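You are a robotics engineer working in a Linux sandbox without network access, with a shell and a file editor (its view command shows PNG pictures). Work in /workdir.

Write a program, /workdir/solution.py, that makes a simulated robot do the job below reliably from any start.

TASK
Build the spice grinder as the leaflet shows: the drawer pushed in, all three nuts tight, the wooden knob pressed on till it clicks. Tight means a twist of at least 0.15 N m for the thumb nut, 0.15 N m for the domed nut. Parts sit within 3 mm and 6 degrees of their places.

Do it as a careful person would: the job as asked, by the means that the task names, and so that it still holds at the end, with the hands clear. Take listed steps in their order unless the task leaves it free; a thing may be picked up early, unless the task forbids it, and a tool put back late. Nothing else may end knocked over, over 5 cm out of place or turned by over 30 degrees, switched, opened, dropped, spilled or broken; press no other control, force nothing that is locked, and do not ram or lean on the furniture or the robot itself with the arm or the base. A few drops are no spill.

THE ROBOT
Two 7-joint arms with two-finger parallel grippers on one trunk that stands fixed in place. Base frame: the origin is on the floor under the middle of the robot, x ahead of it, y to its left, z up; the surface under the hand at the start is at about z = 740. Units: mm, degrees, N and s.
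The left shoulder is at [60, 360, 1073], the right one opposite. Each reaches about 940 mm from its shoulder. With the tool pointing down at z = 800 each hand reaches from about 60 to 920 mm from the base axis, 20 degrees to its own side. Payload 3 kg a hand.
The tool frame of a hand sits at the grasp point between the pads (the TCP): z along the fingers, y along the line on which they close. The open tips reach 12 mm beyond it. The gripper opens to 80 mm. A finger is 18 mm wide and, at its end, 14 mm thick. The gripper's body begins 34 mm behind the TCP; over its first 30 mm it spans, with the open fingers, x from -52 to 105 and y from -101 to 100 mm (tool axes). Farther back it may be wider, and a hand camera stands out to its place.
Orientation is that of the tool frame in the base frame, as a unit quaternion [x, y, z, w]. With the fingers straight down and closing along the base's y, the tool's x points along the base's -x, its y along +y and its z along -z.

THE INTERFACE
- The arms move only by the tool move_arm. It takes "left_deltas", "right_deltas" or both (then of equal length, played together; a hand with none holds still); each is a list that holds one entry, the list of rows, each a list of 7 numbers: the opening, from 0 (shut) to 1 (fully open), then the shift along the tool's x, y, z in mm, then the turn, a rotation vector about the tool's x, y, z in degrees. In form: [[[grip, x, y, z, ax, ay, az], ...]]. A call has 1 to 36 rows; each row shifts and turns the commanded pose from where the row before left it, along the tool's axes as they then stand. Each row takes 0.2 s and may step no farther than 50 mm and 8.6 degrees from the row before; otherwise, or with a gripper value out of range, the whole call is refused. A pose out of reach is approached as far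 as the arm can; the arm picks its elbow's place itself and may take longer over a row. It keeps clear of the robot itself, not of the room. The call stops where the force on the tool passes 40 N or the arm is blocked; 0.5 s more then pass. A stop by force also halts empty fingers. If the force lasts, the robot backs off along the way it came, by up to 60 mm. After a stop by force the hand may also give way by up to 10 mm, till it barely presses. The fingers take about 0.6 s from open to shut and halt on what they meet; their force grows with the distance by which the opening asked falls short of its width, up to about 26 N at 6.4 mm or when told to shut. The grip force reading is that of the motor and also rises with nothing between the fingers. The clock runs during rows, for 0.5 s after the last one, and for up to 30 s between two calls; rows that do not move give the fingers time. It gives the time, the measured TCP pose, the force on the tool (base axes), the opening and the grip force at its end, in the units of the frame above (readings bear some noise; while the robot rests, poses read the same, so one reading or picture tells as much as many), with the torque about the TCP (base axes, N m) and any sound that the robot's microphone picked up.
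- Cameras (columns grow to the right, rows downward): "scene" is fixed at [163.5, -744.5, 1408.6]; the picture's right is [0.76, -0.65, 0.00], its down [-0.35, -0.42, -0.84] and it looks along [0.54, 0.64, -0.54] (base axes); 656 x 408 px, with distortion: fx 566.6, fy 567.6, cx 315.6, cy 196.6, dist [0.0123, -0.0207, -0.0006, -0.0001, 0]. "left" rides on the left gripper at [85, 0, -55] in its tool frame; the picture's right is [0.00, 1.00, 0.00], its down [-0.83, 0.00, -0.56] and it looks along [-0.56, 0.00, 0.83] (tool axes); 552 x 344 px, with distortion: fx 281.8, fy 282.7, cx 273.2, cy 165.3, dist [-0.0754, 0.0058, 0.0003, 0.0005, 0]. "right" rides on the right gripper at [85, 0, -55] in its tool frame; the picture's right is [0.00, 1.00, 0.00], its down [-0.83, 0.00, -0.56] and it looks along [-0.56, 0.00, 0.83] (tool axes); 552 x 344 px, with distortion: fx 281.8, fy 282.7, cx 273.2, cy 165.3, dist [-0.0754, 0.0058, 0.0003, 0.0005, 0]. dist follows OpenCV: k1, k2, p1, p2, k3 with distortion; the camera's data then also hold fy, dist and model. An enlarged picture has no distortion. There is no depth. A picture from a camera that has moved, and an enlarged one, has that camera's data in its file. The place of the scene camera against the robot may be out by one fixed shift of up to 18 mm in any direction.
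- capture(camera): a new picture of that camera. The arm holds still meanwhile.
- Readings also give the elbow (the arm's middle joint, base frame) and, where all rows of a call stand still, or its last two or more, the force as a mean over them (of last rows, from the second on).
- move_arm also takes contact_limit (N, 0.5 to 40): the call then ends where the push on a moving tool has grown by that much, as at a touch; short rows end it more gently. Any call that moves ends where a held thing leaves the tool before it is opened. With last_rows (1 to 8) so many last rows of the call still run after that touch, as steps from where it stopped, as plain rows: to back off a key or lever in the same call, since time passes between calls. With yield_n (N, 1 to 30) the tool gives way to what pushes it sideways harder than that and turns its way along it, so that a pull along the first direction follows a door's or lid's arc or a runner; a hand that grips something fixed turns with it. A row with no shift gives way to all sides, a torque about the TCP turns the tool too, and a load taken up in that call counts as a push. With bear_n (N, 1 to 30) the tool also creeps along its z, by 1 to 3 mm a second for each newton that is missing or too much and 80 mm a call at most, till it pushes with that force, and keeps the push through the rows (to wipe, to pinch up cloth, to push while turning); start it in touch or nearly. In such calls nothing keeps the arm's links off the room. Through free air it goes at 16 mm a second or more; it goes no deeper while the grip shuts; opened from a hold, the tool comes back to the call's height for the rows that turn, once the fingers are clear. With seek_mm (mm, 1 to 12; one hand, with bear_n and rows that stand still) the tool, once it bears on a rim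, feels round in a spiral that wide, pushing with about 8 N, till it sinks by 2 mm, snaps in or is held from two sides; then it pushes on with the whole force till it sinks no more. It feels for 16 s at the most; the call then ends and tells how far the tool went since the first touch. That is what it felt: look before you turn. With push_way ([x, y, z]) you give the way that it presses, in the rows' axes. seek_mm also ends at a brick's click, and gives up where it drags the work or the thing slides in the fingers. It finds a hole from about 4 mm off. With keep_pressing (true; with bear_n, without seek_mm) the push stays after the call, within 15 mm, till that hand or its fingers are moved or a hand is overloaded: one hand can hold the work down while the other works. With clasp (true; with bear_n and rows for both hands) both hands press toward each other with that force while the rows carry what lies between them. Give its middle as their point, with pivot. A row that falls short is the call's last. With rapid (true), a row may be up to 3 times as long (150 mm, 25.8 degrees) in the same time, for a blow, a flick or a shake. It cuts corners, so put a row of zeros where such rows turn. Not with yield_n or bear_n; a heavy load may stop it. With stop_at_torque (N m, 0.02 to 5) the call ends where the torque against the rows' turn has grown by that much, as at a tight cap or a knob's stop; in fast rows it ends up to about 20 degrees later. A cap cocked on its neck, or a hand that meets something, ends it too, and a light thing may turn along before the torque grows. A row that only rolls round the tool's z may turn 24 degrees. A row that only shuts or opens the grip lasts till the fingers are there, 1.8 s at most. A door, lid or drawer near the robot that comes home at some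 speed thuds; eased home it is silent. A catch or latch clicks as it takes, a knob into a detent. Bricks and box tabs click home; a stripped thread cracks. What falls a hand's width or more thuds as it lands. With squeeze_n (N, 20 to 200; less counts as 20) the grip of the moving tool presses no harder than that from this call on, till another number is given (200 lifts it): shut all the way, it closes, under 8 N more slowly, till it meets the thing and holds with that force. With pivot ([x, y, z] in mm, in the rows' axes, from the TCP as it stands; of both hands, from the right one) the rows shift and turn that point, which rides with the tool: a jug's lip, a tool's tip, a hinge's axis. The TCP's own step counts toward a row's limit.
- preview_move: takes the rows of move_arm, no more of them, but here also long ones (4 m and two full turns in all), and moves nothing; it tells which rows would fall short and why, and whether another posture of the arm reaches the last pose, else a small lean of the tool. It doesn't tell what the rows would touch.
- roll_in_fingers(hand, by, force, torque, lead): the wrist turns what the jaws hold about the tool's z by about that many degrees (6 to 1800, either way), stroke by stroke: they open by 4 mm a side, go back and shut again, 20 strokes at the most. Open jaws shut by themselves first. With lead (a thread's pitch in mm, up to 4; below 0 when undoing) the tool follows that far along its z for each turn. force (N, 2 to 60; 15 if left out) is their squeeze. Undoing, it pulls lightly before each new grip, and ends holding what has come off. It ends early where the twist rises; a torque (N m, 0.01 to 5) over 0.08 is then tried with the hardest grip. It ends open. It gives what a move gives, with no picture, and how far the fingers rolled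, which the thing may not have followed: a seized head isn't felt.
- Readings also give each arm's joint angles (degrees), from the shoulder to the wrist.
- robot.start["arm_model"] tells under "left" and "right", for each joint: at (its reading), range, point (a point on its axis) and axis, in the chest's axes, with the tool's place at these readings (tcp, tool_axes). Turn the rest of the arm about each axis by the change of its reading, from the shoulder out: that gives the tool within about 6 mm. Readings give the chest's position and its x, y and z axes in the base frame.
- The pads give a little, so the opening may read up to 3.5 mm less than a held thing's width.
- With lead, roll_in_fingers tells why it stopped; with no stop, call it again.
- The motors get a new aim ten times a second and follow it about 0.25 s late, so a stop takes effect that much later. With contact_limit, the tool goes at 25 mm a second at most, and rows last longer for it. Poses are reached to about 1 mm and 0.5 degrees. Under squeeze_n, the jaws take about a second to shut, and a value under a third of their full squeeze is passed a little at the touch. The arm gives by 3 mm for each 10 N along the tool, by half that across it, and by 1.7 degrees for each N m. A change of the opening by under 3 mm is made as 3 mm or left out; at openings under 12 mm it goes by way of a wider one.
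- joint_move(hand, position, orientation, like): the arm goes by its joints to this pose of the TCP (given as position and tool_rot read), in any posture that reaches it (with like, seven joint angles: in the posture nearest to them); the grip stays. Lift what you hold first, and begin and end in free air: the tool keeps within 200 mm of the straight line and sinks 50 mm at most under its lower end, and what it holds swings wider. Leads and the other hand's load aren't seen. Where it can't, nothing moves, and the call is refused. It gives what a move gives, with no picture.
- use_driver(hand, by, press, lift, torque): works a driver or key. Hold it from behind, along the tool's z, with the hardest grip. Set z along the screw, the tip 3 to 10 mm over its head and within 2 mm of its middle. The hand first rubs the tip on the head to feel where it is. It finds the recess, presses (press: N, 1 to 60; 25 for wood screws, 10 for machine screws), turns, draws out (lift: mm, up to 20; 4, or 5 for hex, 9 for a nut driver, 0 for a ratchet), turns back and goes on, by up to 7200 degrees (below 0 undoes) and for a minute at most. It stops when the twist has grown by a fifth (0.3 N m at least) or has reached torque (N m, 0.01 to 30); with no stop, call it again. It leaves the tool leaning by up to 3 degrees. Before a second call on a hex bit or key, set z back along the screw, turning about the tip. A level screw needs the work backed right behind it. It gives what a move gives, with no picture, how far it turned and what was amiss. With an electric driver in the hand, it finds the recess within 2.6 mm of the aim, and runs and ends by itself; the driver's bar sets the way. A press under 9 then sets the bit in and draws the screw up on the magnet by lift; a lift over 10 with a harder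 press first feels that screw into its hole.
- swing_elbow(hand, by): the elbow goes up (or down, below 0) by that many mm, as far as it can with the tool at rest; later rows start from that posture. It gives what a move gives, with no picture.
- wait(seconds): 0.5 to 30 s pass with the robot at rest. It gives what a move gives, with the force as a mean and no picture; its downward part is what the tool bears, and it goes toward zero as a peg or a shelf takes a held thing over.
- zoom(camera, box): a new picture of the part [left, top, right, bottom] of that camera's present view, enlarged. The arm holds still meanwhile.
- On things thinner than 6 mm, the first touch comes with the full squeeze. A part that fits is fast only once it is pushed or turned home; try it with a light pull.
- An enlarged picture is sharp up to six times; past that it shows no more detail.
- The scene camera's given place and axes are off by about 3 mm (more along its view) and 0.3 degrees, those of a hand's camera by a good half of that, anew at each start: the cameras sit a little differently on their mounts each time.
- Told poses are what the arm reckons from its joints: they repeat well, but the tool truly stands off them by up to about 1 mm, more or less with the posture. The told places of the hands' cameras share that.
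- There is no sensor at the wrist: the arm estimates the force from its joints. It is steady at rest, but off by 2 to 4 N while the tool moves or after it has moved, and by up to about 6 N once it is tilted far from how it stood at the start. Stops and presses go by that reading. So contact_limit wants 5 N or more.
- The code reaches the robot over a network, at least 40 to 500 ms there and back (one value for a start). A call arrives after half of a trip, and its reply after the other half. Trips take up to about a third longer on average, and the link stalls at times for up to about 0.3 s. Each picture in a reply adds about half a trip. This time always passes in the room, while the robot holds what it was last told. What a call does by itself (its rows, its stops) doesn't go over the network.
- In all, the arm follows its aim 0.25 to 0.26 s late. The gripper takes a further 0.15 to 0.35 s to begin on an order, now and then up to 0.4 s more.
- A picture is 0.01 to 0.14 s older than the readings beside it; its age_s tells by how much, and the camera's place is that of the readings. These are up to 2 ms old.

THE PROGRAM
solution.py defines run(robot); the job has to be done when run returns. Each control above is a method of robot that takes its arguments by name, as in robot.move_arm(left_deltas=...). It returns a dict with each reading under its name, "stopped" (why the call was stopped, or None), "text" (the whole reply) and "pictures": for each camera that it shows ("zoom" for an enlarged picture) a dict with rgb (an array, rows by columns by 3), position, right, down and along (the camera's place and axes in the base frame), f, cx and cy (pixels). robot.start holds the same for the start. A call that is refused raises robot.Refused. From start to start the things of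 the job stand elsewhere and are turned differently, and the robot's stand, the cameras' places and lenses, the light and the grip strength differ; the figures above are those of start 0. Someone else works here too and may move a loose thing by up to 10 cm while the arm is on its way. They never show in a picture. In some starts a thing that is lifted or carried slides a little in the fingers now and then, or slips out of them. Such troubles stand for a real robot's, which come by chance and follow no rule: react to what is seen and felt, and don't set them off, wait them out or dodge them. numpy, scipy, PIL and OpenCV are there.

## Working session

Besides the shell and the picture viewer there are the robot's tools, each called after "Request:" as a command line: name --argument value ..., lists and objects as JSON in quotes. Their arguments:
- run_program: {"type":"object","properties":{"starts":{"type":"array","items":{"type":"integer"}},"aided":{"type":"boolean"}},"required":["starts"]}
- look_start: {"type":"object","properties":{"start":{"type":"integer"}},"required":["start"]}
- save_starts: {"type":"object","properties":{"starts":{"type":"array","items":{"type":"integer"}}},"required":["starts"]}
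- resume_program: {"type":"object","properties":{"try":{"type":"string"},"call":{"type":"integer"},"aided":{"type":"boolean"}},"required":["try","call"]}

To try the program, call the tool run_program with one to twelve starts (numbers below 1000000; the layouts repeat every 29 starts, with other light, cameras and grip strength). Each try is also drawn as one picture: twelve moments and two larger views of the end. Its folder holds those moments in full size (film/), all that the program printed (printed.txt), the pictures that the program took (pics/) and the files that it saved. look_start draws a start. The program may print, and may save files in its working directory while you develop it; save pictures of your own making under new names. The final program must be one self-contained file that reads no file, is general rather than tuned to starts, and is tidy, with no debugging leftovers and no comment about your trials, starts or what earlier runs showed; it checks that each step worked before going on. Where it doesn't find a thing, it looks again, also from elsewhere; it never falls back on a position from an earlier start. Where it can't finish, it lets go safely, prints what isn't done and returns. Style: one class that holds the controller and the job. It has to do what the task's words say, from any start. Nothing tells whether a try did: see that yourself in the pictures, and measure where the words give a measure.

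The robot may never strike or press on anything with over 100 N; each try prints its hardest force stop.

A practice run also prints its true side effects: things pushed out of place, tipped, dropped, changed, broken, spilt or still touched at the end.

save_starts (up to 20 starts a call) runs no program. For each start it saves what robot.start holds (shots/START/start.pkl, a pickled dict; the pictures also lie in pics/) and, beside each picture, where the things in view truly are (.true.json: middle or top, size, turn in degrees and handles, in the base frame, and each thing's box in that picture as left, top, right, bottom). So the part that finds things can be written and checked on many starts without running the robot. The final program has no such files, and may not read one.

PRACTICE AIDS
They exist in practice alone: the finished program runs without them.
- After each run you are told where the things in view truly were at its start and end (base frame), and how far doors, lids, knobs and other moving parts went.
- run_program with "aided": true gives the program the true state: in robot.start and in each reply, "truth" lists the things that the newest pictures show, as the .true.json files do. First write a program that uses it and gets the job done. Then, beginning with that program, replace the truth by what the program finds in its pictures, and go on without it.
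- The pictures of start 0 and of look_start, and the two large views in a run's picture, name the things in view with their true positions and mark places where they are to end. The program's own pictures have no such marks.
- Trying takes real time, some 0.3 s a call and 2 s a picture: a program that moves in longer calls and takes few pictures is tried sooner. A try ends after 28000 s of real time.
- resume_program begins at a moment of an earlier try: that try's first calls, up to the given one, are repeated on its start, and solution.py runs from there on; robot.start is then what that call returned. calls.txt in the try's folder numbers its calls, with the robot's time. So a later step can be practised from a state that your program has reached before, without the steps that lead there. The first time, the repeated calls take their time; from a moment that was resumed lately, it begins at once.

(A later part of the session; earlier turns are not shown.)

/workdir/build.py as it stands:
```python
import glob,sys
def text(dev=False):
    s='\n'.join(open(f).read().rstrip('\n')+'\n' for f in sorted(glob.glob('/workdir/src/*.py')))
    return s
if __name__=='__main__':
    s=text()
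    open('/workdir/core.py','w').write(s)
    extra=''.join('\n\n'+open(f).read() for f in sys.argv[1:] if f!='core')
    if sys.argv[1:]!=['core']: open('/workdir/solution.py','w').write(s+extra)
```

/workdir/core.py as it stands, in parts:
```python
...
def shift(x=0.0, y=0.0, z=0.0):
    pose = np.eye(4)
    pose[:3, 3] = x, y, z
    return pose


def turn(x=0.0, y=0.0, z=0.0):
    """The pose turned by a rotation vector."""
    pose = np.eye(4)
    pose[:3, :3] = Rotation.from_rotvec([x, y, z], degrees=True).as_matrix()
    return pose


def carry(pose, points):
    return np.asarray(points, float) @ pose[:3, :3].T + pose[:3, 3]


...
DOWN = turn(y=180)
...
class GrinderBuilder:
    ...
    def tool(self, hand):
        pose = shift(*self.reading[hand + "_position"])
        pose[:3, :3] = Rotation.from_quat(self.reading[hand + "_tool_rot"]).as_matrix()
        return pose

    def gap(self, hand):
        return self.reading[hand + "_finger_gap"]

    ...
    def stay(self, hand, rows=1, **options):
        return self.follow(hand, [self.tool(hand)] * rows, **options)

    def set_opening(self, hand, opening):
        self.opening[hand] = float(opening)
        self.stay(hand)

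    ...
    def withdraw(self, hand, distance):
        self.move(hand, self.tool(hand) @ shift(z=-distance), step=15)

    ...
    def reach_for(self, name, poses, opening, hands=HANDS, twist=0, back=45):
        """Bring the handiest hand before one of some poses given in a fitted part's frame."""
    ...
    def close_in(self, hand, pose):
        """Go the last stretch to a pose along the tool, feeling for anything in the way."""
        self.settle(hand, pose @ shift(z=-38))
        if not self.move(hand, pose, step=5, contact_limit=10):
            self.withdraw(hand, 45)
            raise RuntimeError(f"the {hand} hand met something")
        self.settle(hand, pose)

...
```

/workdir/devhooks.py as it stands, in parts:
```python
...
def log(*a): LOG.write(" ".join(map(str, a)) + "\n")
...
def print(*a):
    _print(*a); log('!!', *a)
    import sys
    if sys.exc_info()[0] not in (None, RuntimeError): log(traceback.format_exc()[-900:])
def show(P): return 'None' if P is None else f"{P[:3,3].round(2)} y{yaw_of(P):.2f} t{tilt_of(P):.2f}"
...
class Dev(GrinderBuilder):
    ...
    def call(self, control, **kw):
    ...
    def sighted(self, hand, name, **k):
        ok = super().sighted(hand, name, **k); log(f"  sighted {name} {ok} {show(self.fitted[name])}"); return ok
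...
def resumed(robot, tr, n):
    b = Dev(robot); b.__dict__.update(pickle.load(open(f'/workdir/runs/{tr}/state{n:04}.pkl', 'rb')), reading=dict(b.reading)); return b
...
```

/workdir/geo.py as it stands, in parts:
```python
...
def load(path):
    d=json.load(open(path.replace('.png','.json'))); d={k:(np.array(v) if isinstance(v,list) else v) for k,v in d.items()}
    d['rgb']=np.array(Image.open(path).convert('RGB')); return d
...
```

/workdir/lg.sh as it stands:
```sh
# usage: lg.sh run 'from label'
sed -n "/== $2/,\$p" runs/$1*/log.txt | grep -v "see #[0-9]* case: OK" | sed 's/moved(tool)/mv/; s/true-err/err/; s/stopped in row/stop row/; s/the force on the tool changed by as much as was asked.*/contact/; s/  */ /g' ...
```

View /workdir/runs/050_start60/film.png

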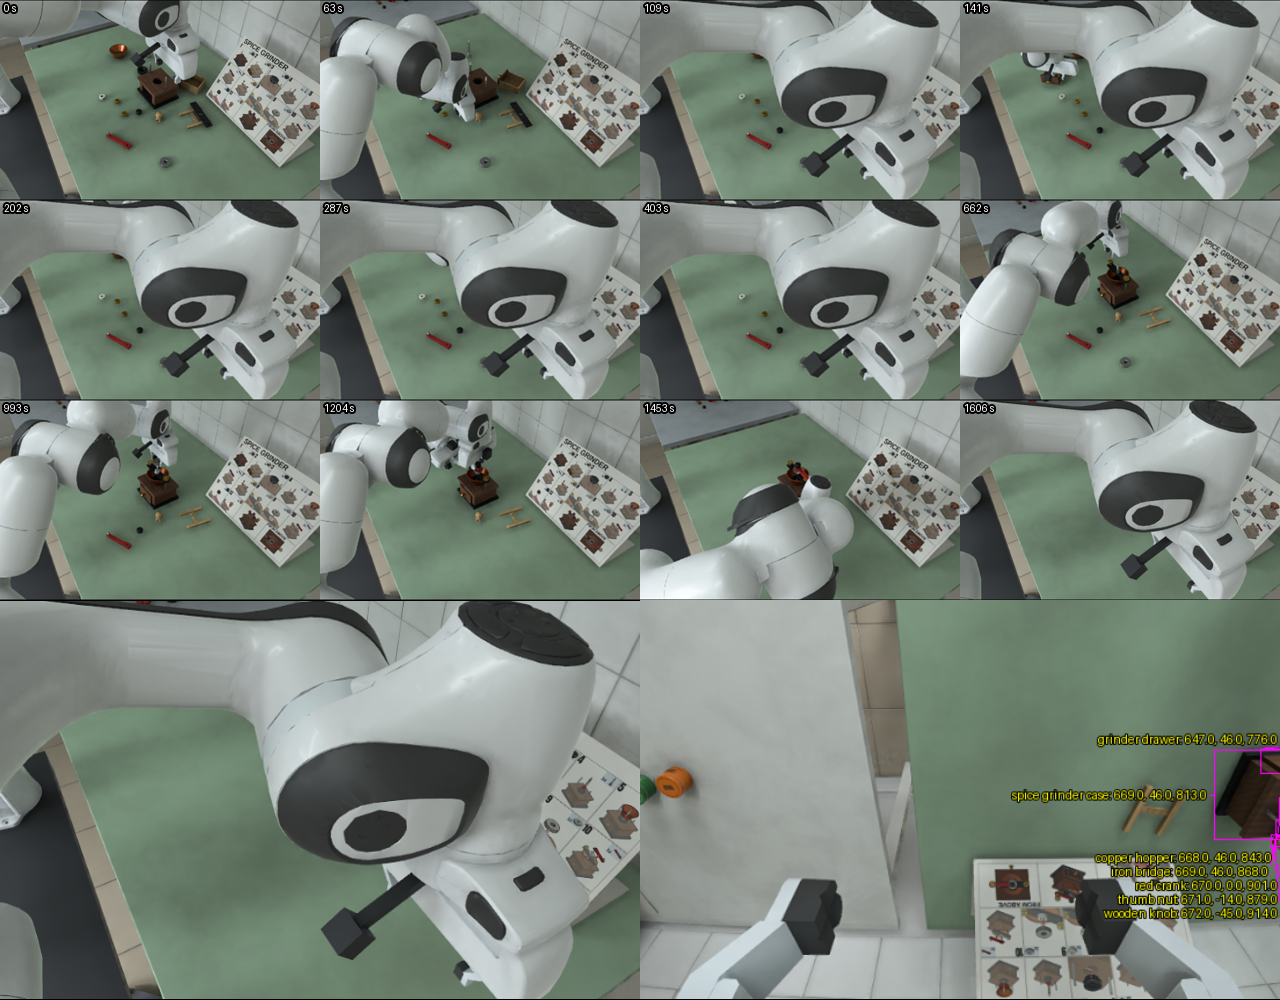

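```bash
cd /workdir; sh lg.sh 050_start60 "swing" 230 | head -80
```

```text
== swing (call 461, 1349 s, real 1100)
 see #464 crank: OK q0.67 c0.84 [666.7 45.06 890.61] y107.01 t1.58 mv [ 0.7 -0.56 -1.17] [ 1.39 -0.94 3.04] err [-0.3 0.43 -1.1 ] yaw 108.0 tilt 0
 sighted crank True [ 0.41 -0.8 151.17] y-164.54 t1.67
 #466 1360s l {'contact_limit': 10} p[667.0, 45.1, 916.5] F[0.9, 0.1, 2.3] gap 37.0 
 see #472 crank: OK q0.62 c0.81 [667.15 45.35 890.24] y176.49 t1.83 mv [-0.27 2.19 -0.16] [ 0.24 -0.03 0.53] err [-2.15 0.05 -1.67] yaw 178.0 tilt 0
 sighted crank True [ -0.56 -1.58 151.35] y-95.17 t2.05
 see #475 crank: OK q0.60 c0.81 [667.48 45.23 889.61] y177.38 t0.55 mv [-1.6 -0.09 0.7 ] [ 1.31 2.11 -1.03] err [-1.35 -0.75 -0.47] yaw 178.0 tilt 0
 sighted crank True [ 0.43 -0.27 150.61] y-94.01 t0.22
 #477 1379s l {'contact_limit': 10} p[667.4, 44.5, 915.0] F[-0.3, -1.1, 2.1] gap 36.8 
 see #487 crank: OK q0.62 c0.89 [667.44 45.37 889.33] y-112.57 t0.54 mv [0.55 1.3 0.54] [ 0.12 0.25 -0.1 ] err [-0.38 -1.16 -0.77] yaw -112.0 tilt 0
 sighted crank True [ -0.38 -0.86 149.98] y-23.84 t0.37
 see #490 crank: OK q0.69 c0.84 [667.13 45.15 890.19] y-111.80 t1.45 mv [ 0.02 -0.37 -0.83] [-1.21 -1.34 -0.96] err [-0.38 -1.96 -1.4 ] yaw -112.0 tilt 0
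 sighted crank True [ -0.01 -0.84 150.8 ] y-22.89 t1.49
 #494 1405s l {'contact_limit': 10} p[666.8, 45.1, 916.3] F[-0.1, -1.9, 1.2] gap 36.8 
 see #500 crank: OK q0.63 c0.83 [667.46 46.05 889.11] y-89.42 t0.48 mv [0.05 1.21 0.24] [1.12 0.51 0.88] err [-0.19 -1. -1.55] yaw -89.0 tilt 0
 sighted crank True [ -0.71 -1.42 150.56] y-0.87 t0.48
 see #503 crank: OK q0.64 c0.80 [667.45 45.61 889.12] y-89.57 t0.65 mv [ 0.53 -0.72 0.19] [-0.15 -0.11 -0.01] err [-0.34 -1.46 -1.65] yaw -89.0 tilt 0
 sighted crank True [ 0. -1.95 150.36] y-0.86 t0.65
== knob (call 503, 1415 s, real 1154)
 pick knob right at [602. -77. 759.] heading 21 lean [ 0. -20. 0.]
 see #508 knob: OK q0.77 c0.74 [588.01 -94.98 750.73] y49.88 t80.14 mv [-1.62 0.07 0.75] [0.27 0.1 0.55] err [ 0.76 -0.04 -0.1 ] yaw -130.0 tilt 80
 #510 1437s r {'contact_limit': 10} p[603.8, -75.6, 759.0] F[-1.6, -0.3, 1.4] gap 47.5 
 gap 29.2
 put down [ 595.68 -149.05 750.87] y150.00 t80.02
 see #514 knob: OK q0.55 c0.61 [ 595.8 -149.32 767.23] y146.84 t74.58 mv [0.49 0.32 1.71] [-0.04 -5.97 0.89] err [-0.64 1.61 0.15] yaw 3.0 tilt 79
 #518 1453s r {'contact_limit': 6} p[574.3, -136.7, 758.1] F[2.6, 1.4, 2.8] gap 29.2 stop row 5 (right hand): contact
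 #522 1468s r {'position': [450.0, -520.0, 1160.0], 'orientation': [0.0, 1.0, 0.0, 6.123233995736766e-17], 'like': [-24.950892112049175, -24.945906258038598, 2.210155354235995, 131.02025681209227, 0.974217474167282, 73.91937331873
 see #524 knob: OK q0.68 c0.75 [ 595.36 -153.33 750.54] y142.54 t79.67 mv [0.6 0.3 0.29] [ 0.04 0.12 -0.31] err [-1.08 0.74 -0.15] yaw 12.0 tilt 80
 pick knob right at [ 572. -136. 758.] heading 142 lean [-0. 50. 0.]
 see #530 knob: OK q0.71 c0.75 [ 595.71 -153.89 750.1 ] y142.48 t79.88 mv [-0.44 -0.29 0.6 ] [ 0.18 0.09 -0.15] err [-0.72 0.22 -0.65] yaw 12.0 tilt 80
 #533 1498s r {'contact_limit': 10} p[572.6, -136.1, 757.8] F[-2.8, -0.2, -0.9] gap 46.2 
 gap 28.8
 put down [ 599.97 -140.04 740. ] y60.00 t0.00
 see #538 knob: OK q0.83 c0.70 [ 599.99 -140.18 758.33] y60.06 t0.36 mv [0.02 0.19 0.23] [-0.22 0.11 0.13] err [ 0.07 -0.26 -0.17] yaw -108.0 tilt 0
 #540 1513s r {'contact_limit': 6} p[598.5, -140.9, 770.5] F[0.0, -0.8, 0.9] gap 28.8 stop row 5 (right hand): contact
 pick knob right at [ 599. -139. 769.] heading 30 lean [0. 0. 0.]
 #544 1527s r {'position': [450.0, -520.0, 1160.0], 'orientation': [0.0, 1.0, 0.0, 6.123233995736766e-17], 'like': [-24.950892112049175, -24.945906258038598, 2.210155354235995, 131.02025681209227, 0.974217474167282, 73.91937331873
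 see #548 knob: OK q0.69 c0.75 [ 598.56 -140.41 740.14] y59.71 t0.05 mv [ 1.4 -0.58 -0.14] [-0.03 0.04 0. ] err [-0.42 0.58 0.64] yaw -108.0 tilt 0
 #553 1544s r {'contact_limit': 10} p[598.3, -140.2, 769.5] F[0.0, 1.6, 2.0] gap 45.8 
 gap 29.1
 see #559 knob: OK q0.74 c0.73 [669.11 -43.64 919.64] y30.46 t0.36 mv [-0.73 0.03 0.67] [0.01 0.29 0. ] err [ 0.09 -0.53 -0.86] yaw -138.0 tilt 1
 see #560 crank: OK q0.63 c0.80 [668.09 46.64 888.87] y-88.99 t0.87 mv [-0.44 1.25 0.96] [ 0.25 -0.26 0.45] err [ 0.69 -0.42 -1.88] yaw -89.0 tilt 0
 see #561 crank: OK q0.62 c0.78 [667.94 46.66 888.73] y-88.81 t0.96 mv [0.15 0.01 0.14] [ 0.06 -0.12 -0.17] err [ 0.65 -0.4 -1.98] yaw -89.0 tilt 0
 #565 1563s r {'contact_limit': 6} p[668.9, -43.6, 928.0] F[-0.2, -0.4, 1.5] gap 28.9 stop row 8 (right hand): contact
 see #569 knob: OK q0.66 c0.72 [669.41 -43.91 897.64] y-89.46 t2.32 mv [-0.2 -1.92 1.52] [-2.07 0.43 0.02] err [-0.43 0.36 0.12] yaw -137.0 tilt 2
 sighted knob True [ 89.69 -3.4 158.68] y-1.30 t2.11
 see #572 knob: OK q0.70 c0.74 [669.27 -44.19 897.82] y-89.20 t2.21 mv [-0.17 -1.67 1.21] [-1.99 0.32 -0.01] err [-0.63 0.11 0.31] yaw -137.0 tilt 2
 sighted knob True [ 89.45 -3.47 159. ] y-1.30 t2.02
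 #576 1579s r {'contact_limit': 6} p[669.6, -44.4, 945.8] F[0.0, -0.7, 3.0] gap 0.0 stop row 5 (right hand): contact
 #577 1582s r {'bear_n': 14} p[670.8, -44.9, 944.6] F[-0.2, -3.7, 13.8] gap 0.0 
 #578 1584s r {'bear_n': 22} p[671.7, -45.4, 943.8] F[-1.0, -5.6, 21.7] gap 0.0 
 #579 1587s r {'bear_n': 30} p[672.6, -45.5, 942.9] F[-1.9, -7.8, 30.2] gap 0.0 heard: snap
 see #583 crank: OK q0.54 c0.81 [669.37 45.1 889.24] y-89.24 t0.36 mv [-1.48 -1.7 -0.36] [0.14 0.51 0.14] err [-0.11 1.06 0.59] yaw -88.0 tilt 3
 sighted crank True [ 0.52 -0.03 149.76] y-1.45 t0.28
 see #585 knob: OK q0.66 c0.71 [671.52 -44.29 896.36] y-89.26 t2.52 mv [-1. -0.28 0.58] [-2.28 0.29 -0.02] err [-0.39 -0.1 0.84] yaw -138.0 tilt 3
 sighted knob True [ 89.8 -1.32 157.19] y-1.43 t2.30
== swing back (call 585, 1591 s, real 1261)
 see #588 crank: OK q0.63 c0.77 [668.51 43.92 890.46] y-87.76 t2.95 mv [-0.14 -1.74 -2.08] [-2.43 1.73 -2. ] err [ 0.28 -0.63 -0.32] yaw -88.0 tilt 3
 sighted crank True [ 2.1 -0.78 151.84] y0.54 t2.96
== end (call 589, 1605 s, real 1267)
AUDIT drawe [-0.8, 0.3, -1.0] t0 y0; ring [-1.0, 0.0, -0.5] t0; shaft [1.0, -0.0, 0.5] t3; hoppe [-0.0, -1.0, 0.0] t0; bridg [0.0, 0.0, 0.0] t0; colla [2.0, -1.1, -0.5] t0; crank [2.0, -0.6, -1.5] t3 y0; thumb [-0.0, 0.1, 0.0] t0;
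```

```bash
cd /workdir && ls runs/050_start60 | grep -v "^v0\|^state"; cat lg.sh; python - <<'E'
import pickle,glob
v=pickle.load(open(sorted(glob.glob('/workdir/runs/050_start60/v0*.pkl'))[-1],'rb'))
for k,t in v['truth'].items(): print(k,t)
E
```

```text
calls.txt
film
film.png
log.txt
pics
printed.txt
solution.py
# usage: lg.sh run 'from label'
sed -n "/== $2/,\$p" runs/$1*/log.txt | grep -v "see #[0-9]* case: OK" | sed 's/moved(tool)/mv/; s/true-err/err/; s/stopped in row/stop row/; s/the force on the tool changed by as much as was asked.*/contact/; s/  */ /g' | cut -c1-${3:-170}
case [{'name': 'spice grinder case', 'centre': [669.0, 46.0, 813.0], 'size': [148.0, 132.0, 147.0], 'yaw': -88.0, 'tilt': 0, 'foot_top_z': [740.0, 887.0]}]
drawer [{'name': 'grinder drawer', 'centre': [647.0, 46.0, 776.0], 'size': [90.0, 126.0, 45.0], 'yaw': -88.0, 'tilt': 0, 'foot_top_z': [754.0, 799.0]}]
ring [{'name': 'grinding ring', 'centre': [669.0, 47.0, 821.0], 'size': [52.0, 52.0, 22.0], 'yaw': 161.0, 'tilt': 0, 'foot_top_z': [810.0, 832.0]}]
shaft [{'name': 'cone shaft', 'centre': [669.0, 45.0, 862.0], 'size': [25.0, 25.0, 103.0], 'yaw': 83.0, 'tilt': 3, 'foot_top_z': [810.0, 914.0]}]
hopper [{'name': 'copper hopper', 'centre': [668.0, 46.0, 843.0], 'size': [96.0, 96.0, 42.0], 'yaw': -92.0, 'tilt': 0, 'foot_top_z': [822.0, 864.0]}]
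bridge [{'name': 'iron bridge', 'centre': [669.0, 46.0, 868.0], 'size': [140.0, 28.0, 8.0], 'yaw': -88.0, 'tilt': 0, 'foot_top_z': [864.0, 872.0]}]
bushing [{'name': 'white bushing', 'centre': [669.0, 45.0, 873.0], 'size': [26.0, 26.0, 15.0], 'yaw': -133.0, 'tilt': 0, 'foot_top_z': [866.0, 881.0]}]
collar [{'name': 'notched collar', 'centre': [668.0, 44.0, 885.0], 'size': [40.0, 40.0, 9.0], 'yaw': -141.0, 'tilt': 0, 'foot_top_z': [881.0, 890.0]}]
crank [{'name': 'red crank', 'centre': [670.0, 0.0, 901.0], 'size': [110.0, 22.0, 25.0], 'yaw': -88.0, 'tilt': 3, 'foot_top_z': [886.0, 917.0]}]
thumb nut [{'name': 'thumb nut', 'centre': [667.0, 106.0, 879.0], 'size': [24.0, 24.0, 14.0], 'yaw': 92.0, 'tilt': 0, 'foot_top_z': [872.0, 886.0]}, {'name': 'thumb nut', 'centre': [671.0, -14.0, 879.0], 'size': [24.0, 24.0, 14.0], 'yaw': 111.0, 'tilt': 0, 'foot_top_z': [872.0, 886.0]}]
domed nut [{'name': 'domed nut', 'centre': [669.0, 43.0, 909.0], 'size': [26.0, 26.0, 19.0], 'yaw': -43.0, 'tilt': 3, 'foot_top_z': [899.0, 920.0]}]
knob [{'name': 'wooden knob', 'centre': [672.0, -45.0, 914.0], 'size': [30.0, 30.0, 37.0], 'yaw': -138.0, 'tilt': 3, 'foot_top_z': [895.0, 934.0]}]
None [{'name': 'grinder parts rest', 'centre': [731.0, -152.0, 745.0], 'size': [84.0, 104.0, 10.0], 'yaw': -99.0, 'tilt': 0, 'foot_top_z': [740.0, 750.0]}, {'name': 'leaflet', 'centre': [949.0, -279.0, 873.0], 'size': [420.0, 193.0, 265.0], 'yaw': -90.0, 'tilt': 0, 'foot_top_z': [740.0, 1005.0]}]
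```

```bash
cd /workdir && cat e1.py; tail -8 runs/050_start60/calls.txt | cut -c1-150; ls runs/050_start60/state*; sed -n 1,60p src/25_holds.py; for s in 30 33 43 46 47 48 58 61 63 64 65; do sh lg.sh 050_start$s "knob" 230 | grep -E "knob: OK|snap" | tail -4 | sed 's/.*err/err/' | cut -c1-90 | tr '\n' '|'; echo; done
```

```text
def run(robot):
    b=resumed(robot,'046_start34',271); b.recover()
    b.devrun('second thumb nut','tighten first')
583 1591.9 s zoom
584 1593.5 s capture
585 1594.3 s zoom
586 1596.4 s move_arm
587 1596.8 s capture
588 1597.6 s zoom
589 1605.3 s move_arm
590 1605.7 s capture
runs/050_start60/state0000.pkl
runs/050_start60/state0013.pkl
runs/050_start60/state0031.pkl
runs/050_start60/state0066.pkl
runs/050_start60/state0076.pkl
runs/050_start60/state0101.pkl
runs/050_start60/state0122.pkl
runs/050_start60/state0148.pkl
runs/050_start60/state0173.pkl
runs/050_start60/state0202.pkl
runs/050_start60/state0216.pkl
runs/050_start60/state0220.pkl
runs/050_start60/state0245.pkl
runs/050_start60/state0273.pkl
runs/050_start60/state0298.pkl
runs/050_start60/state0324.pkl
runs/050_start60/state0347.pkl
runs/050_start60/state0373.pkl
runs/050_start60/state0400.pkl
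runs/050_start60/state0422.pkl
runs/050_start60/state0461.pkl
runs/050_start60/state0503.pkl
runs/050_start60/state0585.pkl
runs/050_start60/state0589.pkl
# In the case's frame: where each part belongs, and the height at which its underside
# first meets what it goes on.
SEATS = {
    "drawer": (shift(0, -22.3, 14.5), None),
    "ring": (shift(z=70.5), 82),
    "shaft": (shift(z=70), 93),
    "hopper": (shift(z=82), 93),
    "bridge": (shift(z=124), 147),
    "first thumb nut": (shift(60, 0, 132), 147),
    "second thumb nut": (shift(-60, 0, 132), 147),
    "bushing": (shift(z=126), 173),
    "collar": (shift(z=141), 173),
    "crank": (shift(z=150), 173),
    "domed nut": (shift(z=160), 173),
    "knob": (shift(THROW, 0, 158), 174),
}
# How far some parts stay above their seats until they are screwed or pressed home.
PROUD = {"bridge": 3, "first thumb nut": 6, "second thumb nut": 6, "domed nut": 6, "knob": 3}
# The parts that go on another part than the case, and the point on it to aim for.
GUIDES = {
    "bushing": ("shaft", (0, 0, 90)), "collar": ("shaft", (0, 0, 90)),
    "crank": ("shaft", (0, 0, 90)), "domed nut": ("shaft", (0, 0, 100)),
    "knob": ("crank", (THROW, 0, 24.7)),
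}

# Round parts: the height of the grasp point on the axis, the width there, and the
# height of the middle of the band that is gripped.
ROUND_HOLDS = {
    "ring": (25.5, 51.5, 16.5), "shaft": (75, 11, 55), "first thumb nut": (15, 23, 9.4),
    "second thumb nut": (15, 23, 9.4), "bushing": (20, 25.5, 10.5), "collar": (14, 39, 4.5),
    "domed nut": (15, 24.5, 9.2), "knob": (29, 29, 26.5),
}
# The tilts at which round parts come to rest on the table, the usual one first, each with
# how much further over a part may be let go and still settle there.
NUT_TILTS = {0: 22, 48: 14, 90: 15, 180: 0}
TILTS = {
    "ring": {0: 30, 63: 39, 90: 0, 180: 0}, "shaft": {0: 8, 96: 0}, "hopper": {0: 30, 68: 32, 180: 0},
    "first thumb nut": NUT_TILTS, "second thumb nut": NUT_TILTS,
    "bushing": {0: 22, 56: 12, 90: 13, 180: 0}, "collar": {0: 40, 90: 0},
    "domed nut": {0: 20, 42: 16, 84: 14, 180: 0}, "knob": {80: 30, 0: 12, 133: 0, 180: 0},
}
# Parts that line up with jaws which come rolled to one side: the greatest roll, the depth
# along the fingers that it turns about, and by how much each degree lifts and widens the hold.
ROLLS = {
    "case": (24, 0, -0.4, 0.17), "drawer": (12, 4, 0, 0),
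    "bridge": (12, 12, -0.03, 0), "crank": (6, 12, 0.4, 0),
}


def is_tipped(pose):
    return tilt_of(pose) > 30


def is_round(name):
    return name in TILTS


def basic_holds(name):
    """Grasps in a part's frame, as (tool pose, width, whether it serves for fitting)."""
    around, both_ways = range(0, 360, 15), (0, 180)
err [-0.08 -1.9 -0.22] yaw -75.0 tilt 2|err [-0.3 -1.35 0.28] yaw -75.0 tilt 2| #605 1443s r {'bear_n': 22} p[579.0, -68.3, 944.2] F[-0.6, -8.2, 21.9] gap 0.0 heard: sna|err [-0.5 -0.95 -0. ] yaw -76.0 tilt 2|
err [ 0.38 0.53 -0.17] yaw -87.0 tilt 2|err [0.12 0.46 0.11] yaw -87.0 tilt 2| #584 1364s r {'bear_n': 22} p[692.2, -33.8, 944.3] F[0.2, -5.2, 23.0] gap 0.0 heard: snap|err [ 0.08 0.3 -0.22] yaw -88.0 tilt 2|
err [-0.84 0.49 -0.19] yaw -37.0 tilt 2|err [-0.61 0.1 0.21] yaw -37.0 tilt 2| #584 1450s r {'bear_n': 30} p[618.4, -46.4, 943.2] F[-6.8, -8.1, 30.8] gap 0.0 heard: sna|err [-0.32 0.18 -0.08] yaw -38.0 tilt 2|
err [-0.47 0.22 0.7 ] yaw -108.0 tilt 2|err [-0.03 0.06 1.21] yaw -108.0 tilt 2| #606 1463s r {'bear_n': 22} p[638.3, -38.5, 944.9] F[-2.7, -4.8, 20.8] gap 0.0 heard: sna|err [-0.08 -0.33 0.81] yaw -107.0 tilt 2|
err [ 0.44 -0.03 0.11] yaw -29.0 tilt 1|err [0.63 0.12 0.29] yaw -29.0 tilt 1| #662 1495s r {'bear_n': 22} p[552.8, -25.0, 945.2] F[-3.8, -10.0, 22.0] gap 0.0 heard: sn|err [ 0.32 0.25 -0. ] yaw -29.0 tilt 2|
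err [ 0.39 -0.1 -0.17] yaw -118.0 tilt 3|err [ 0.08 -0.09 -0.18] yaw -118.0 tilt 3| #581 1343s r {'bear_n': 22} p[566.9, -50.0, 943.8] F[-5.3, -5.3, 21.6] gap 0.0 heard: sna|err [ 0.1 -0.08 0.15] yaw -118.0 tilt 3|
err [ 1.57 0.71 -1.11] yaw 92.0 tilt 2|err [ 0.29 0.81 -0.24] yaw 92.0 tilt 2| #609 1394s r {'bear_n': 14} p[595.6, -5.1, 944.6] F[-4.7, -2.7, 13.9] gap 0.0 heard: snap|err [0.08 0.54 0.65] yaw 92.0 tilt 2|
err [-1.09 0.04 0.9 ] yaw -119.0 tilt 2|err [-0.57 0. 0.96] yaw -119.0 tilt 2| #608 1346s r {'bear_n': 30} p[781.2, -27.6, 943.6] F[4.1, -2.4, 29.1] gap 0.0 heard: snap|err [-0.74 0.46 0.14] yaw -120.0 tilt 2|
err [-0.04 -0.58 0.61] yaw -54.0 tilt 2|err [-0.63 -0.99 0.68] yaw -54.0 tilt 2| #526 1229s r {'bear_n': 22} p[608.5, 24.5, 942.8] F[2.4, -0.5, 23.0] gap 0.0 heard: snap|err [-0.32 -0.18 -0.49] yaw -56.0 tilt 3|
err [-0.27 0.74 0.33] yaw -59.0 tilt 2|err [-0.73 0.94 0.42] yaw -59.0 tilt 2| #565 1340s r {'bear_n': 14} p[506.9, -14.8, 943.7] F[-3.5, -6.3, 14.6] gap 0.0 heard: sna|err [-0.32 1.13 -0.09] yaw -59.0 tilt 3|
err [-1.07 0.06 0.27] yaw -13.0 tilt 2|err [-1.01 0.15 0.83] yaw -13.0 tilt 2| #617 1614s l {'bear_n': 22} p[796.5, 106.4, 943.3] F[2.1, 3.5, 22.8] gap 0.0 heard: snap|err [-1.43 -0.82 1.04] yaw -13.0 tilt 2|
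```

```bash
cd /workdir && cat > e1.py <<'E'
def tell(b,tag):
    T=b.call('capture',camera=b.h)['truth']
    log(tag,'; '.join(f"{t['name'][-6:]} {t['centre']} t{t['tilt']} {t['foot_top_z']}" for t in T if t['name'] in ('grinding ring','cone shaft','white bushing','red crank','domed nut','wooden knob','spice grinder case')))
def run(robot):
    b=resumed(robot,'050_start60',589)
    log('flats',b.flats)
    for d in (0,-1,-2):
        a0=(b.flats+15)%30-15
        poses=[shift(z=26)@turn(z=a0+a)@DOWN for a in (90,270)]
        hand,grasp=b.reach_for('crank',poses,37); b.h=hand
        tell(b,'before')
        case=b.loose['case']; log('case',show(case))
        grasp[:3,3]=carry(case,(d,0,176))
        b.close_in(hand,grasp); b.set_opening(hand,0); b.stay(hand,2); log('F',b.reading[hand+'_wrist_force'],b.tool(hand)[:3,3],grasp[:3,3],b.gap(hand))
        tell(b,f'held {d}')
        b.set_opening(hand,37); b.withdraw(hand,45); b.call('wait',seconds=5)
        tell(b,f'after {d}'); b.sighted(hand,'crank')
E
python build.py devhooks.py e1.py
```

```text
(no output)
```

Request:
resume_program --try "050_start60" --call 589 --aided true

```text
start 60: the program ran to its end; ended at 1684 s after 48 calls; force stops 0; side effects: none; picture: runs/051_start60/film.png
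truly, at the start (base frame, mm): spice grinder case middle [669.0, 47.0, 813.0], turned -88.0 degrees; grinder drawer middle [835.0, 28.0, 762.0], turned -154.0 degrees; grinding ring middle [683.0, 218.0, 751.0], turned 140.0 degrees; cone shaft middle [776.0, 317.0, 791.0], turned -78.0 degrees; copper hopper middle [643.0, 406.0, 761.0], turned -63.0 degrees; iron bridge middle [758.0, -156.0, 754.0], turned -98.0 degrees; white bushing middle [442.0, 148.0, 747.0], turned -54.0 degrees; notched collar middle [514.0, -270.0, 744.0], turned -155.0 degrees; red crank middle [407.0, -100.0, 752.0], turned 118.0 degrees; thumb nut middle [486.0, 8.0, 747.0], turned 109.0 degrees; thumb nut middle [490.0, 91.0, 747.0], turned 153.0 degrees; domed nut middle [542.0, -12.0, 749.0], turned 172.0 degrees; wooden knob middle [599.0, -81.0, 754.0], turned -130.0 degrees; grinder parts rest middle [730.0, -152.0, 745.0], turned -98.0 degrees
truly, at the end (base frame, mm): spice grinder case middle [669.0, 46.0, 813.0], turned -88.0 degrees; grinder drawer middle [647.0, 46.0, 776.0], turned -88.0 degrees; grinding ring middle [669.0, 47.0, 821.0], turned 161.0 degrees; cone shaft middle [669.0, 45.0, 862.0], turned 83.0 degrees; copper hopper middle [668.0, 46.0, 843.0], turned -92.0 degrees; iron bridge middle [669.0, 46.0, 868.0], turned -88.0 degrees; notched collar middle [669.0, 45.0, 885.0], turned -139.0 degrees; red crank middle [670.0, 0.0, 901.0], turned -88.0 degrees; thumb nut middle [667.0, 106.0, 879.0], turned 93.0 degrees; thumb nut middle [671.0, -14.0, 879.0], turned 111.0 degrees; domed nut middle [669.0, 43.0, 909.0], turned -43.0 degrees; wooden knob middle [672.0, -45.0, 914.0], turned -138.0 degrees; grinder parts rest middle [731.0, -152.0, 745.0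], turned -99.0 degrees; leaflet middle [949.0, -279.0, 873.0], turned -90.0 degrees
```

```bash
cd /workdir; cut -c1-420 runs/051_start60/log.txt | sed 's/moved(tool).*true-err/err/'
```

```text
flats 120.38346781004839
  see #591 case: OK q0.62 c0.53 [667.89  46.12 738.84] y-88.15 t0.01 err [-1.1   0.12 -0.66] yaw -88.0 tilt 0
  see #592 crank: OK q0.43 c0.74 [668.13  44.01 890.11] y-87.83 t2.90 err [-0.18 -0.54 -0.64] yaw -88.0 tilt 3
  sighted crank True [  2.1   -0.09 151.56] y0.35 t2.96
before r case [669.0, 46.0, 813.0] t0 [740.0, 887.0]; g ring [669.0, 47.0, 821.0] t0 [810.0, 832.0];  shaft [669.0, 45.0, 862.0] t3 [810.0, 914.0]; ushing [669.0, 45.0, 873.0] t0 [866.0, 881.0];  crank [670.0, 0.0, 901.0] t3 [886.0, 917.0]; ed nut [669.0, 43.0, 909.0] t3 [899.0, 920.0]; n knob [672.0, -45.0, 914.0] t3 [895.0, 934.0]
case [667.89  46.12 738.84] y-88.15 t0.01
   #595 1618s l {'contact_limit': 10} p[668.0, 46.0, 914.6] F[-0.3, -0.3, 1.9] gap 36.8  
F [-0.5, -0.2, 2.2] [667.9  45.9 915.1] [667.93  46.12 914.84] 25.5
held 0 r case [669.0, 46.0, 813.0] t0 [740.0, 887.0]; g ring [669.0, 47.0, 821.0] t0 [810.0, 832.0];  shaft [669.0, 47.0, 861.0] t1 [810.0, 913.0]; ushing [669.0, 47.0, 873.0] t0 [866.0, 881.0];  crank [670.0, 3.0, 903.0] t1 [889.0, 916.0]; ed nut [669.0, 46.0, 909.0] t1 [899.0, 919.0]; n knob [672.0, -42.0, 917.0] t1 [898.0, 936.0]
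   #601 1631s l {'seconds': 5} p[667.6, 46.1, 959.8] F[0.3, -1.9, -1.0] gap 37.5  
after 0 r case [669.0, 46.0, 813.0] t0 [740.0, 887.0]; g ring [669.0, 47.0, 821.0] t0 [810.0, 832.0];  shaft [669.0, 45.0, 862.0] t3 [810.0, 914.0]; ushing [669.0, 45.0, 873.0] t0 [866.0, 881.0];  crank [671.0, 0.0, 901.0] t3 [886.0, 917.0]; ed nut [669.0, 43.0, 909.0] t3 [899.0, 920.0]; n knob [672.0, -45.0, 914.0] t3 [895.0, 934.0]
  see #603 case: OK q0.63 c0.53 [668.83  45.63 738.76] y-87.95 t0.04 err [-0.23 -0.36 -0.74] yaw -88.0 tilt 0
  see #604 crank: OK q0.66 c0.74 [668.25  43.89 890.33] y-87.57 t3.08 err [-0.97 -0.67 -0.51] yaw -88.0 tilt 3
  sighted crank True [  1.75  -0.53 151.57] y0.38 t3.08
  see #606 case: OK q0.65 c0.55 [669.09  45.48 738.88] y-88.15 t0.05 err [ 0.12 -0.46 -0.62] yaw -88.0 tilt 0
  see #607 crank: OK q0.62 c0.75 [668.51  43.79 890.15] y-87.60 t3.01 err [-0.7  -0.77 -0.66] yaw -88.0 tilt 3
  sighted crank True [  1.8   -0.88 151.55] y0.58 t3.12
before r case [669.0, 46.0, 813.0] t0 [740.0, 887.0]; g ring [669.0, 47.0, 821.0] t0 [810.0, 832.0];  shaft [669.0, 45.0, 862.0] t3 [810.0, 914.0]; ushing [669.0, 45.0, 873.0] t0 [866.0, 881.0];  crank [671.0, 0.0, 901.0] t3 [886.0, 917.0]; ed nut [669.0, 43.0, 909.0] t3 [899.0, 920.0]; n knob [672.0, -45.0, 914.0] t3 [895.0, 934.0]
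case [669.09  45.48 738.88] y-88.15 t0.05
   #610 1642s l {'contact_limit': 10} p[669.2, 46.4, 914.2] F[-0.5, -2.1, 1.5] gap 37.5  
F [-0.4, -2.0, 1.5] [669.2  46.4 914. ] [669.12  46.62 914.88] 25.5
held -1 r case [669.0, 46.0, 813.0] t0 [740.0, 887.0]; g ring [669.0, 47.0, 821.0] t0 [810.0, 832.0];  shaft [669.0, 47.0, 861.0] t1 [810.0, 913.0]; ushing [669.0, 47.0, 873.0] t0 [866.0, 881.0];  crank [670.0, 4.0, 903.0] t1 [890.0, 916.0]; ed nut [669.0, 47.0, 909.0] t1 [899.0, 919.0]; n knob [672.0, -41.0, 917.0] t1 [899.0, 936.0]
   #616 1655s l {'seconds': 5} p[668.7, 46.9, 958.9] F[-0.1, -1.5, 0.7] gap 37.5  
after -1 r case [669.0, 46.0, 813.0] t0 [740.0, 887.0]; g ring [669.0, 47.0, 821.0] t0 [810.0, 832.0];  shaft [669.0, 45.0, 862.0] t3 [810.0, 914.0]; ushing [669.0, 45.0, 873.0] t0 [866.0, 881.0];  crank [670.0, 0.0, 901.0] t3 [886.0, 916.0]; ed nut [669.0, 43.0, 909.0] t3 [899.0, 920.0]; n knob [672.0, -45.0, 914.0] t3 [895.0, 934.0]
  see #618 case: OK q0.63 c0.50 [668.25  45.7  739.09] y-88.26 t0.05 err [-0.8  -0.26 -0.41] yaw -88.0 tilt 0
  see #619 crank: OK q0.67 c0.75 [668.03  44.08 890.77] y-87.60 t3.11 err [-0.21 -0.49 -0.09] yaw -88.0 tilt 3
  sighted crank True [  1.7   -0.16 151.67] y0.66 t3.13
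  see #621 case: OK q0.61 c0.52 [668.76  45.32 739.07] y-88.14 t0.07 err [-0.33 -0.65 -0.43] yaw -88.0 tilt 0
  see #622 crank: OK q0.67 c0.74 [668.22  43.61 890.72] y-87.55 t3.15 err [-0.01 -0.96 -0.16] yaw -88.0 tilt 3
  sighted crank True [  1.75  -0.42 151.65] y0.58 t3.16
before r case [669.0, 46.0, 813.0] t0 [740.0, 887.0]; g ring [669.0, 47.0, 821.0] t0 [810.0, 832.0];  shaft [669.0, 45.0, 862.0] t3 [810.0, 914.0]; ushing [669.0, 45.0, 873.0] t0 [866.0, 881.0];  crank [670.0, 0.0, 901.0] t3 [886.0, 916.0]; ed nut [669.0, 43.0, 909.0] t3 [899.0, 920.0]; n knob [672.0, -45.0, 914.0] t3 [895.0, 934.0]
case [668.76  45.32 739.07] y-88.14 t0.07
   #625 1665s l {'contact_limit': 10} p[668.5, 46.5, 915.1] F[-0.3, -2.1, 2.0] gap 37.5  
F [-1.0, -2.5, 1.7] [668.6  46.8 915.2] [668.49  47.39 915.07] 25.5
held -2 r case [669.0, 46.0, 813.0] t0 [740.0, 887.0]; g ring [669.0, 47.0, 821.0] t0 [810.0, 832.0];  shaft [669.0, 47.0, 861.0] t0 [810.0, 913.0]; ushing [669.0, 47.0, 873.0] t0 [866.0, 881.0];  crank [670.0, 4.0, 903.0] t0 [890.0, 916.0]; ed nut [669.0, 47.0, 909.0] t0 [899.0, 919.0]; n knob [672.0, -41.0, 918.0] t0 [899.0, 936.0]
   #634 1682s l {'seconds': 5} p[668.5, 46.6, 960.1] F[-0.9, -2.4, 1.3] gap 37.5  
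after -2 r case [669.0, 46.0, 813.0] t0 [740.0, 887.0]; g ring [669.0, 47.0, 821.0] t0 [810.0, 832.0];  shaft [669.0, 45.0, 862.0] t3 [810.0, 914.0]; ushing [669.0, 45.0, 873.0] t0 [866.0, 881.0];  crank [670.0, 0.0, 901.0] t3 [886.0, 916.0]; ed nut [669.0, 43.0, 909.0] t3 [899.0, 920.0]; n knob [672.0, -45.0, 914.0] t3 [895.0, 934.0]
  see #636 case: OK q0.65 c0.54 [668.82  45.71 739.09] y-88.05 t0.08 err [-0.11 -0.22 -0.41] yaw -88.0 tilt 0
  see #637 crank: OK q0.63 c0.74 [668.25  43.76 890.66] y-87.64 t3.01 err [-0.   -0.79 -0.14] yaw -88.0 tilt 3
  sighted crank True [  2.07  -0.79 151.57] y0.41 t3.07
```

```bash
cd /workdir && cat > e1.py <<'E'
def tell(b,tag):
    T=b.call('capture',camera=b.h)['truth']
    log(tag,'; '.join(f"{t['name'][-6:]} {t['centre']} t{t['tilt']} y{t['yaw']:.0f}" for t in T if t['name'] in ('grinding ring','cone shaft','white bushing','red crank','domed nut','wooden knob','spice grinder case')))
def run(robot):
    b=resumed(robot,'050_start60',589)
    for d in (-2,-3,-4,-5):
        a0=(b.flats+15)%30-15
        poses=[shift(z=26)@turn(z=a0+a)@DOWN for a in (90,270)]
        hand,grasp=b.reach_for('crank',poses,37); b.h=hand
        case=b.loose['case']
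        grasp[:3,3]=carry(case,(0,0,176))
        piv=case@shift(z=122)
        grasp=piv@turn(y=d)@inv(piv)@grasp
        b.close_in(hand,grasp); b.set_opening(hand,0); b.stay(hand,2); log('F',b.reading[hand+'_wrist_force'],b.tool(hand)[:3,3],grasp[:3,3],b.gap(hand))
        tell(b,f'held {d}')
        b.set_opening(hand,37); b.withdraw(hand,45); b.call('wait',seconds=20)
        tell(b,f'after {d}'); b.sighted(hand,'crank')
E
python build.py devhooks.py e1.py
```

```text
(no output)
```

Request:
resume_program --try "050_start60" --call 589 --aided true

```text
start 60: the program crashed; ended at 1659 s after 22 calls; force stops 0; side effects: none; picture: runs/052_start60/film.png
truly, at the start (base frame, mm): spice grinder case middle [669.0, 47.0, 813.0], turned -88.0 degrees; grinder drawer middle [835.0, 28.0, 762.0], turned -154.0 degrees; grinding ring middle [683.0, 218.0, 751.0], turned 140.0 degrees; cone shaft middle [776.0, 317.0, 791.0], turned -78.0 degrees; copper hopper middle [643.0, 406.0, 761.0], turned -63.0 degrees; iron bridge middle [758.0, -156.0, 754.0], turned -98.0 degrees; white bushing middle [442.0, 148.0, 747.0], turned -54.0 degrees; notched collar middle [514.0, -270.0, 744.0], turned -155.0 degrees; red crank middle [407.0, -100.0, 752.0], turned 118.0 degrees; thumb nut middle [486.0, 8.0, 747.0], turned 109.0 degrees; thumb nut middle [490.0, 91.0, 747.0], turned 153.0 degrees; domed nut middle [542.0, -12.0, 749.0], turned 172.0 degrees; wooden knob middle [599.0, -81.0, 754.0], turned -130.0 degrees; grinder parts rest middle [730.0, -152.0, 745.0], turned -98.0 degrees
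truly, at the end (base frame, mm): spice grinder case middle [669.0, 46.0, 813.0], turned -88.0 degrees; grinder drawer middle [647.0, 46.0, 776.0], turned -88.0 degrees; grinding ring middle [669.0, 46.0, 821.0], turned 161.0 degrees; cone shaft middle [669.0, 45.0, 862.0], turned 83.0 degrees; copper hopper middle [668.0, 46.0, 843.0], turned -92.0 degrees; iron bridge middle [669.0, 46.0, 868.0], turned -88.0 degrees; notched collar middle [669.0, 45.0, 885.0], turned -142.0 degrees; red crank middle [670.0, 1.0, 902.0], turned -88.0 degrees; thumb nut middle [667.0, 106.0, 879.0], turned 93.0 degrees; thumb nut middle [671.0, -14.0, 879.0], turned 111.0 degrees; domed nut middle [669.0, 44.0, 909.0], turned -43.0 degrees; wooden knob middle [672.0, -44.0, 916.0], turned -138.0 degrees; grinder parts rest middle [731.0, -152.0, 745.0], turned -99.0 degrees
Traceback (most recent call last):
  File "solution.py", line 2362, in run
    b.close_in(hand,grasp); b.set_opening(hand,0); b.stay(hand,2); log('F',b.reading[hand+'_wrist_force'],b.tool(hand)[:3,3],grasp[:3,3],b.gap(hand))
    ~~~~~~~~~~^^^^^^^^^^^^
  File "solution.py", line 1969, in close_in
    raise RuntimeError(f"the {hand} hand met something")
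RuntimeError: the left hand met something
```

```bash
cd /workdir; grep -E "^F|held|after|sighted" runs/052_start60/log.txt | cut -c1-420 | sed 's/\.0//g'
```

```text
  sighted crank True [  2.12  -0.13 151.13] y0.31 t3.23
F [0.2, -3.8, 1.9] [668.5  48.2 914.7] [668.18  48.46 914.78] 25.5
held -2 r case [669, 46, 813] t0 y-88; g ring [669, 46, 821] t0 y161;  shaft [669, 47, 862] t1 y83;  crank [670, 5, 904] t1 y-88; ed nut [669, 48, 909] t1 y-43; n knob [672, -39, 921] t1 y-138
after -2 r case [669, 46, 813] t0 y-88; g ring [669, 46, 821] t0 y161;  shaft [669, 45, 862] t1 y83;  crank [670, 1, 902] t1 y-88; ed nut [669, 44, 909] t1 y-43; n knob [672, -44, 916] t1 y-138
  sighted crank True [  1.33  -0.21 151.98] y1.17 t2.55
  sighted crank True [  1.69  -0.63 151.39] y0.55 t2.41
```

```bash
cd /workdir && sed -i 's/poses,37)/poses,46)/; s/set_opening(hand,37)/set_opening(hand,46)/; s/(-2,-3,-4,-5)/(-3,-4,-5)/' e1.py && python build.py devhooks.py e1.py
```

```text
(no output)
```

Request:
resume_program --try "050_start60" --call 589 --aided true

```text
start 60: the program ran to its end; ended at 1728 s after 44 calls; force stops 0; side effects: none; picture: runs/053_start60/film.png
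truly, at the start (base frame, mm): spice grinder case middle [669.0, 47.0, 813.0], turned -88.0 degrees; grinder drawer middle [835.0, 28.0, 762.0], turned -154.0 degrees; grinding ring middle [683.0, 218.0, 751.0], turned 140.0 degrees; cone shaft middle [776.0, 317.0, 791.0], turned -78.0 degrees; copper hopper middle [643.0, 406.0, 761.0], turned -63.0 degrees; iron bridge middle [758.0, -156.0, 754.0], turned -98.0 degrees; white bushing middle [442.0, 148.0, 747.0], turned -54.0 degrees; notched collar middle [514.0, -270.0, 744.0], turned -155.0 degrees; red crank middle [407.0, -100.0, 752.0], turned 118.0 degrees; thumb nut middle [486.0, 8.0, 747.0], turned 109.0 degrees; thumb nut middle [490.0, 91.0, 747.0], turned 153.0 degrees; domed nut middle [542.0, -12.0, 749.0], turned 172.0 degrees; wooden knob middle [599.0, -81.0, 754.0], turned -130.0 degrees; grinder parts rest middle [730.0, -152.0, 745.0], turned -98.0 degrees
truly, at the end (base frame, mm): spice grinder case middle [669.0, 46.0, 813.0], turned -88.0 degrees; grinder drawer middle [647.0, 46.0, 776.0], turned -88.0 degrees; grinding ring middle [669.0, 45.0, 821.0], turned 161.0 degrees; cone shaft middle [669.0, 45.0, 861.0], turned 83.0 degrees; copper hopper middle [668.0, 46.0, 843.0], turned -92.0 degrees; iron bridge middle [669.0, 46.0, 868.0], turned -88.0 degrees; notched collar middle [669.0, 45.0, 885.0], turned -143.0 degrees; red crank middle [670.0, 1.0, 902.0], turned -88.0 degrees; thumb nut middle [667.0, 106.0, 879.0], turned 93.0 degrees; thumb nut middle [671.0, -14.0, 879.0], turned 111.0 degrees; domed nut middle [669.0, 44.0, 909.0], turned -44.0 degrees; wooden knob middle [671.0, -44.0, 917.0], turned -138.0 degrees; grinder parts rest middle [731.0, -152.0, 745.0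], turned -99.0 degrees
```

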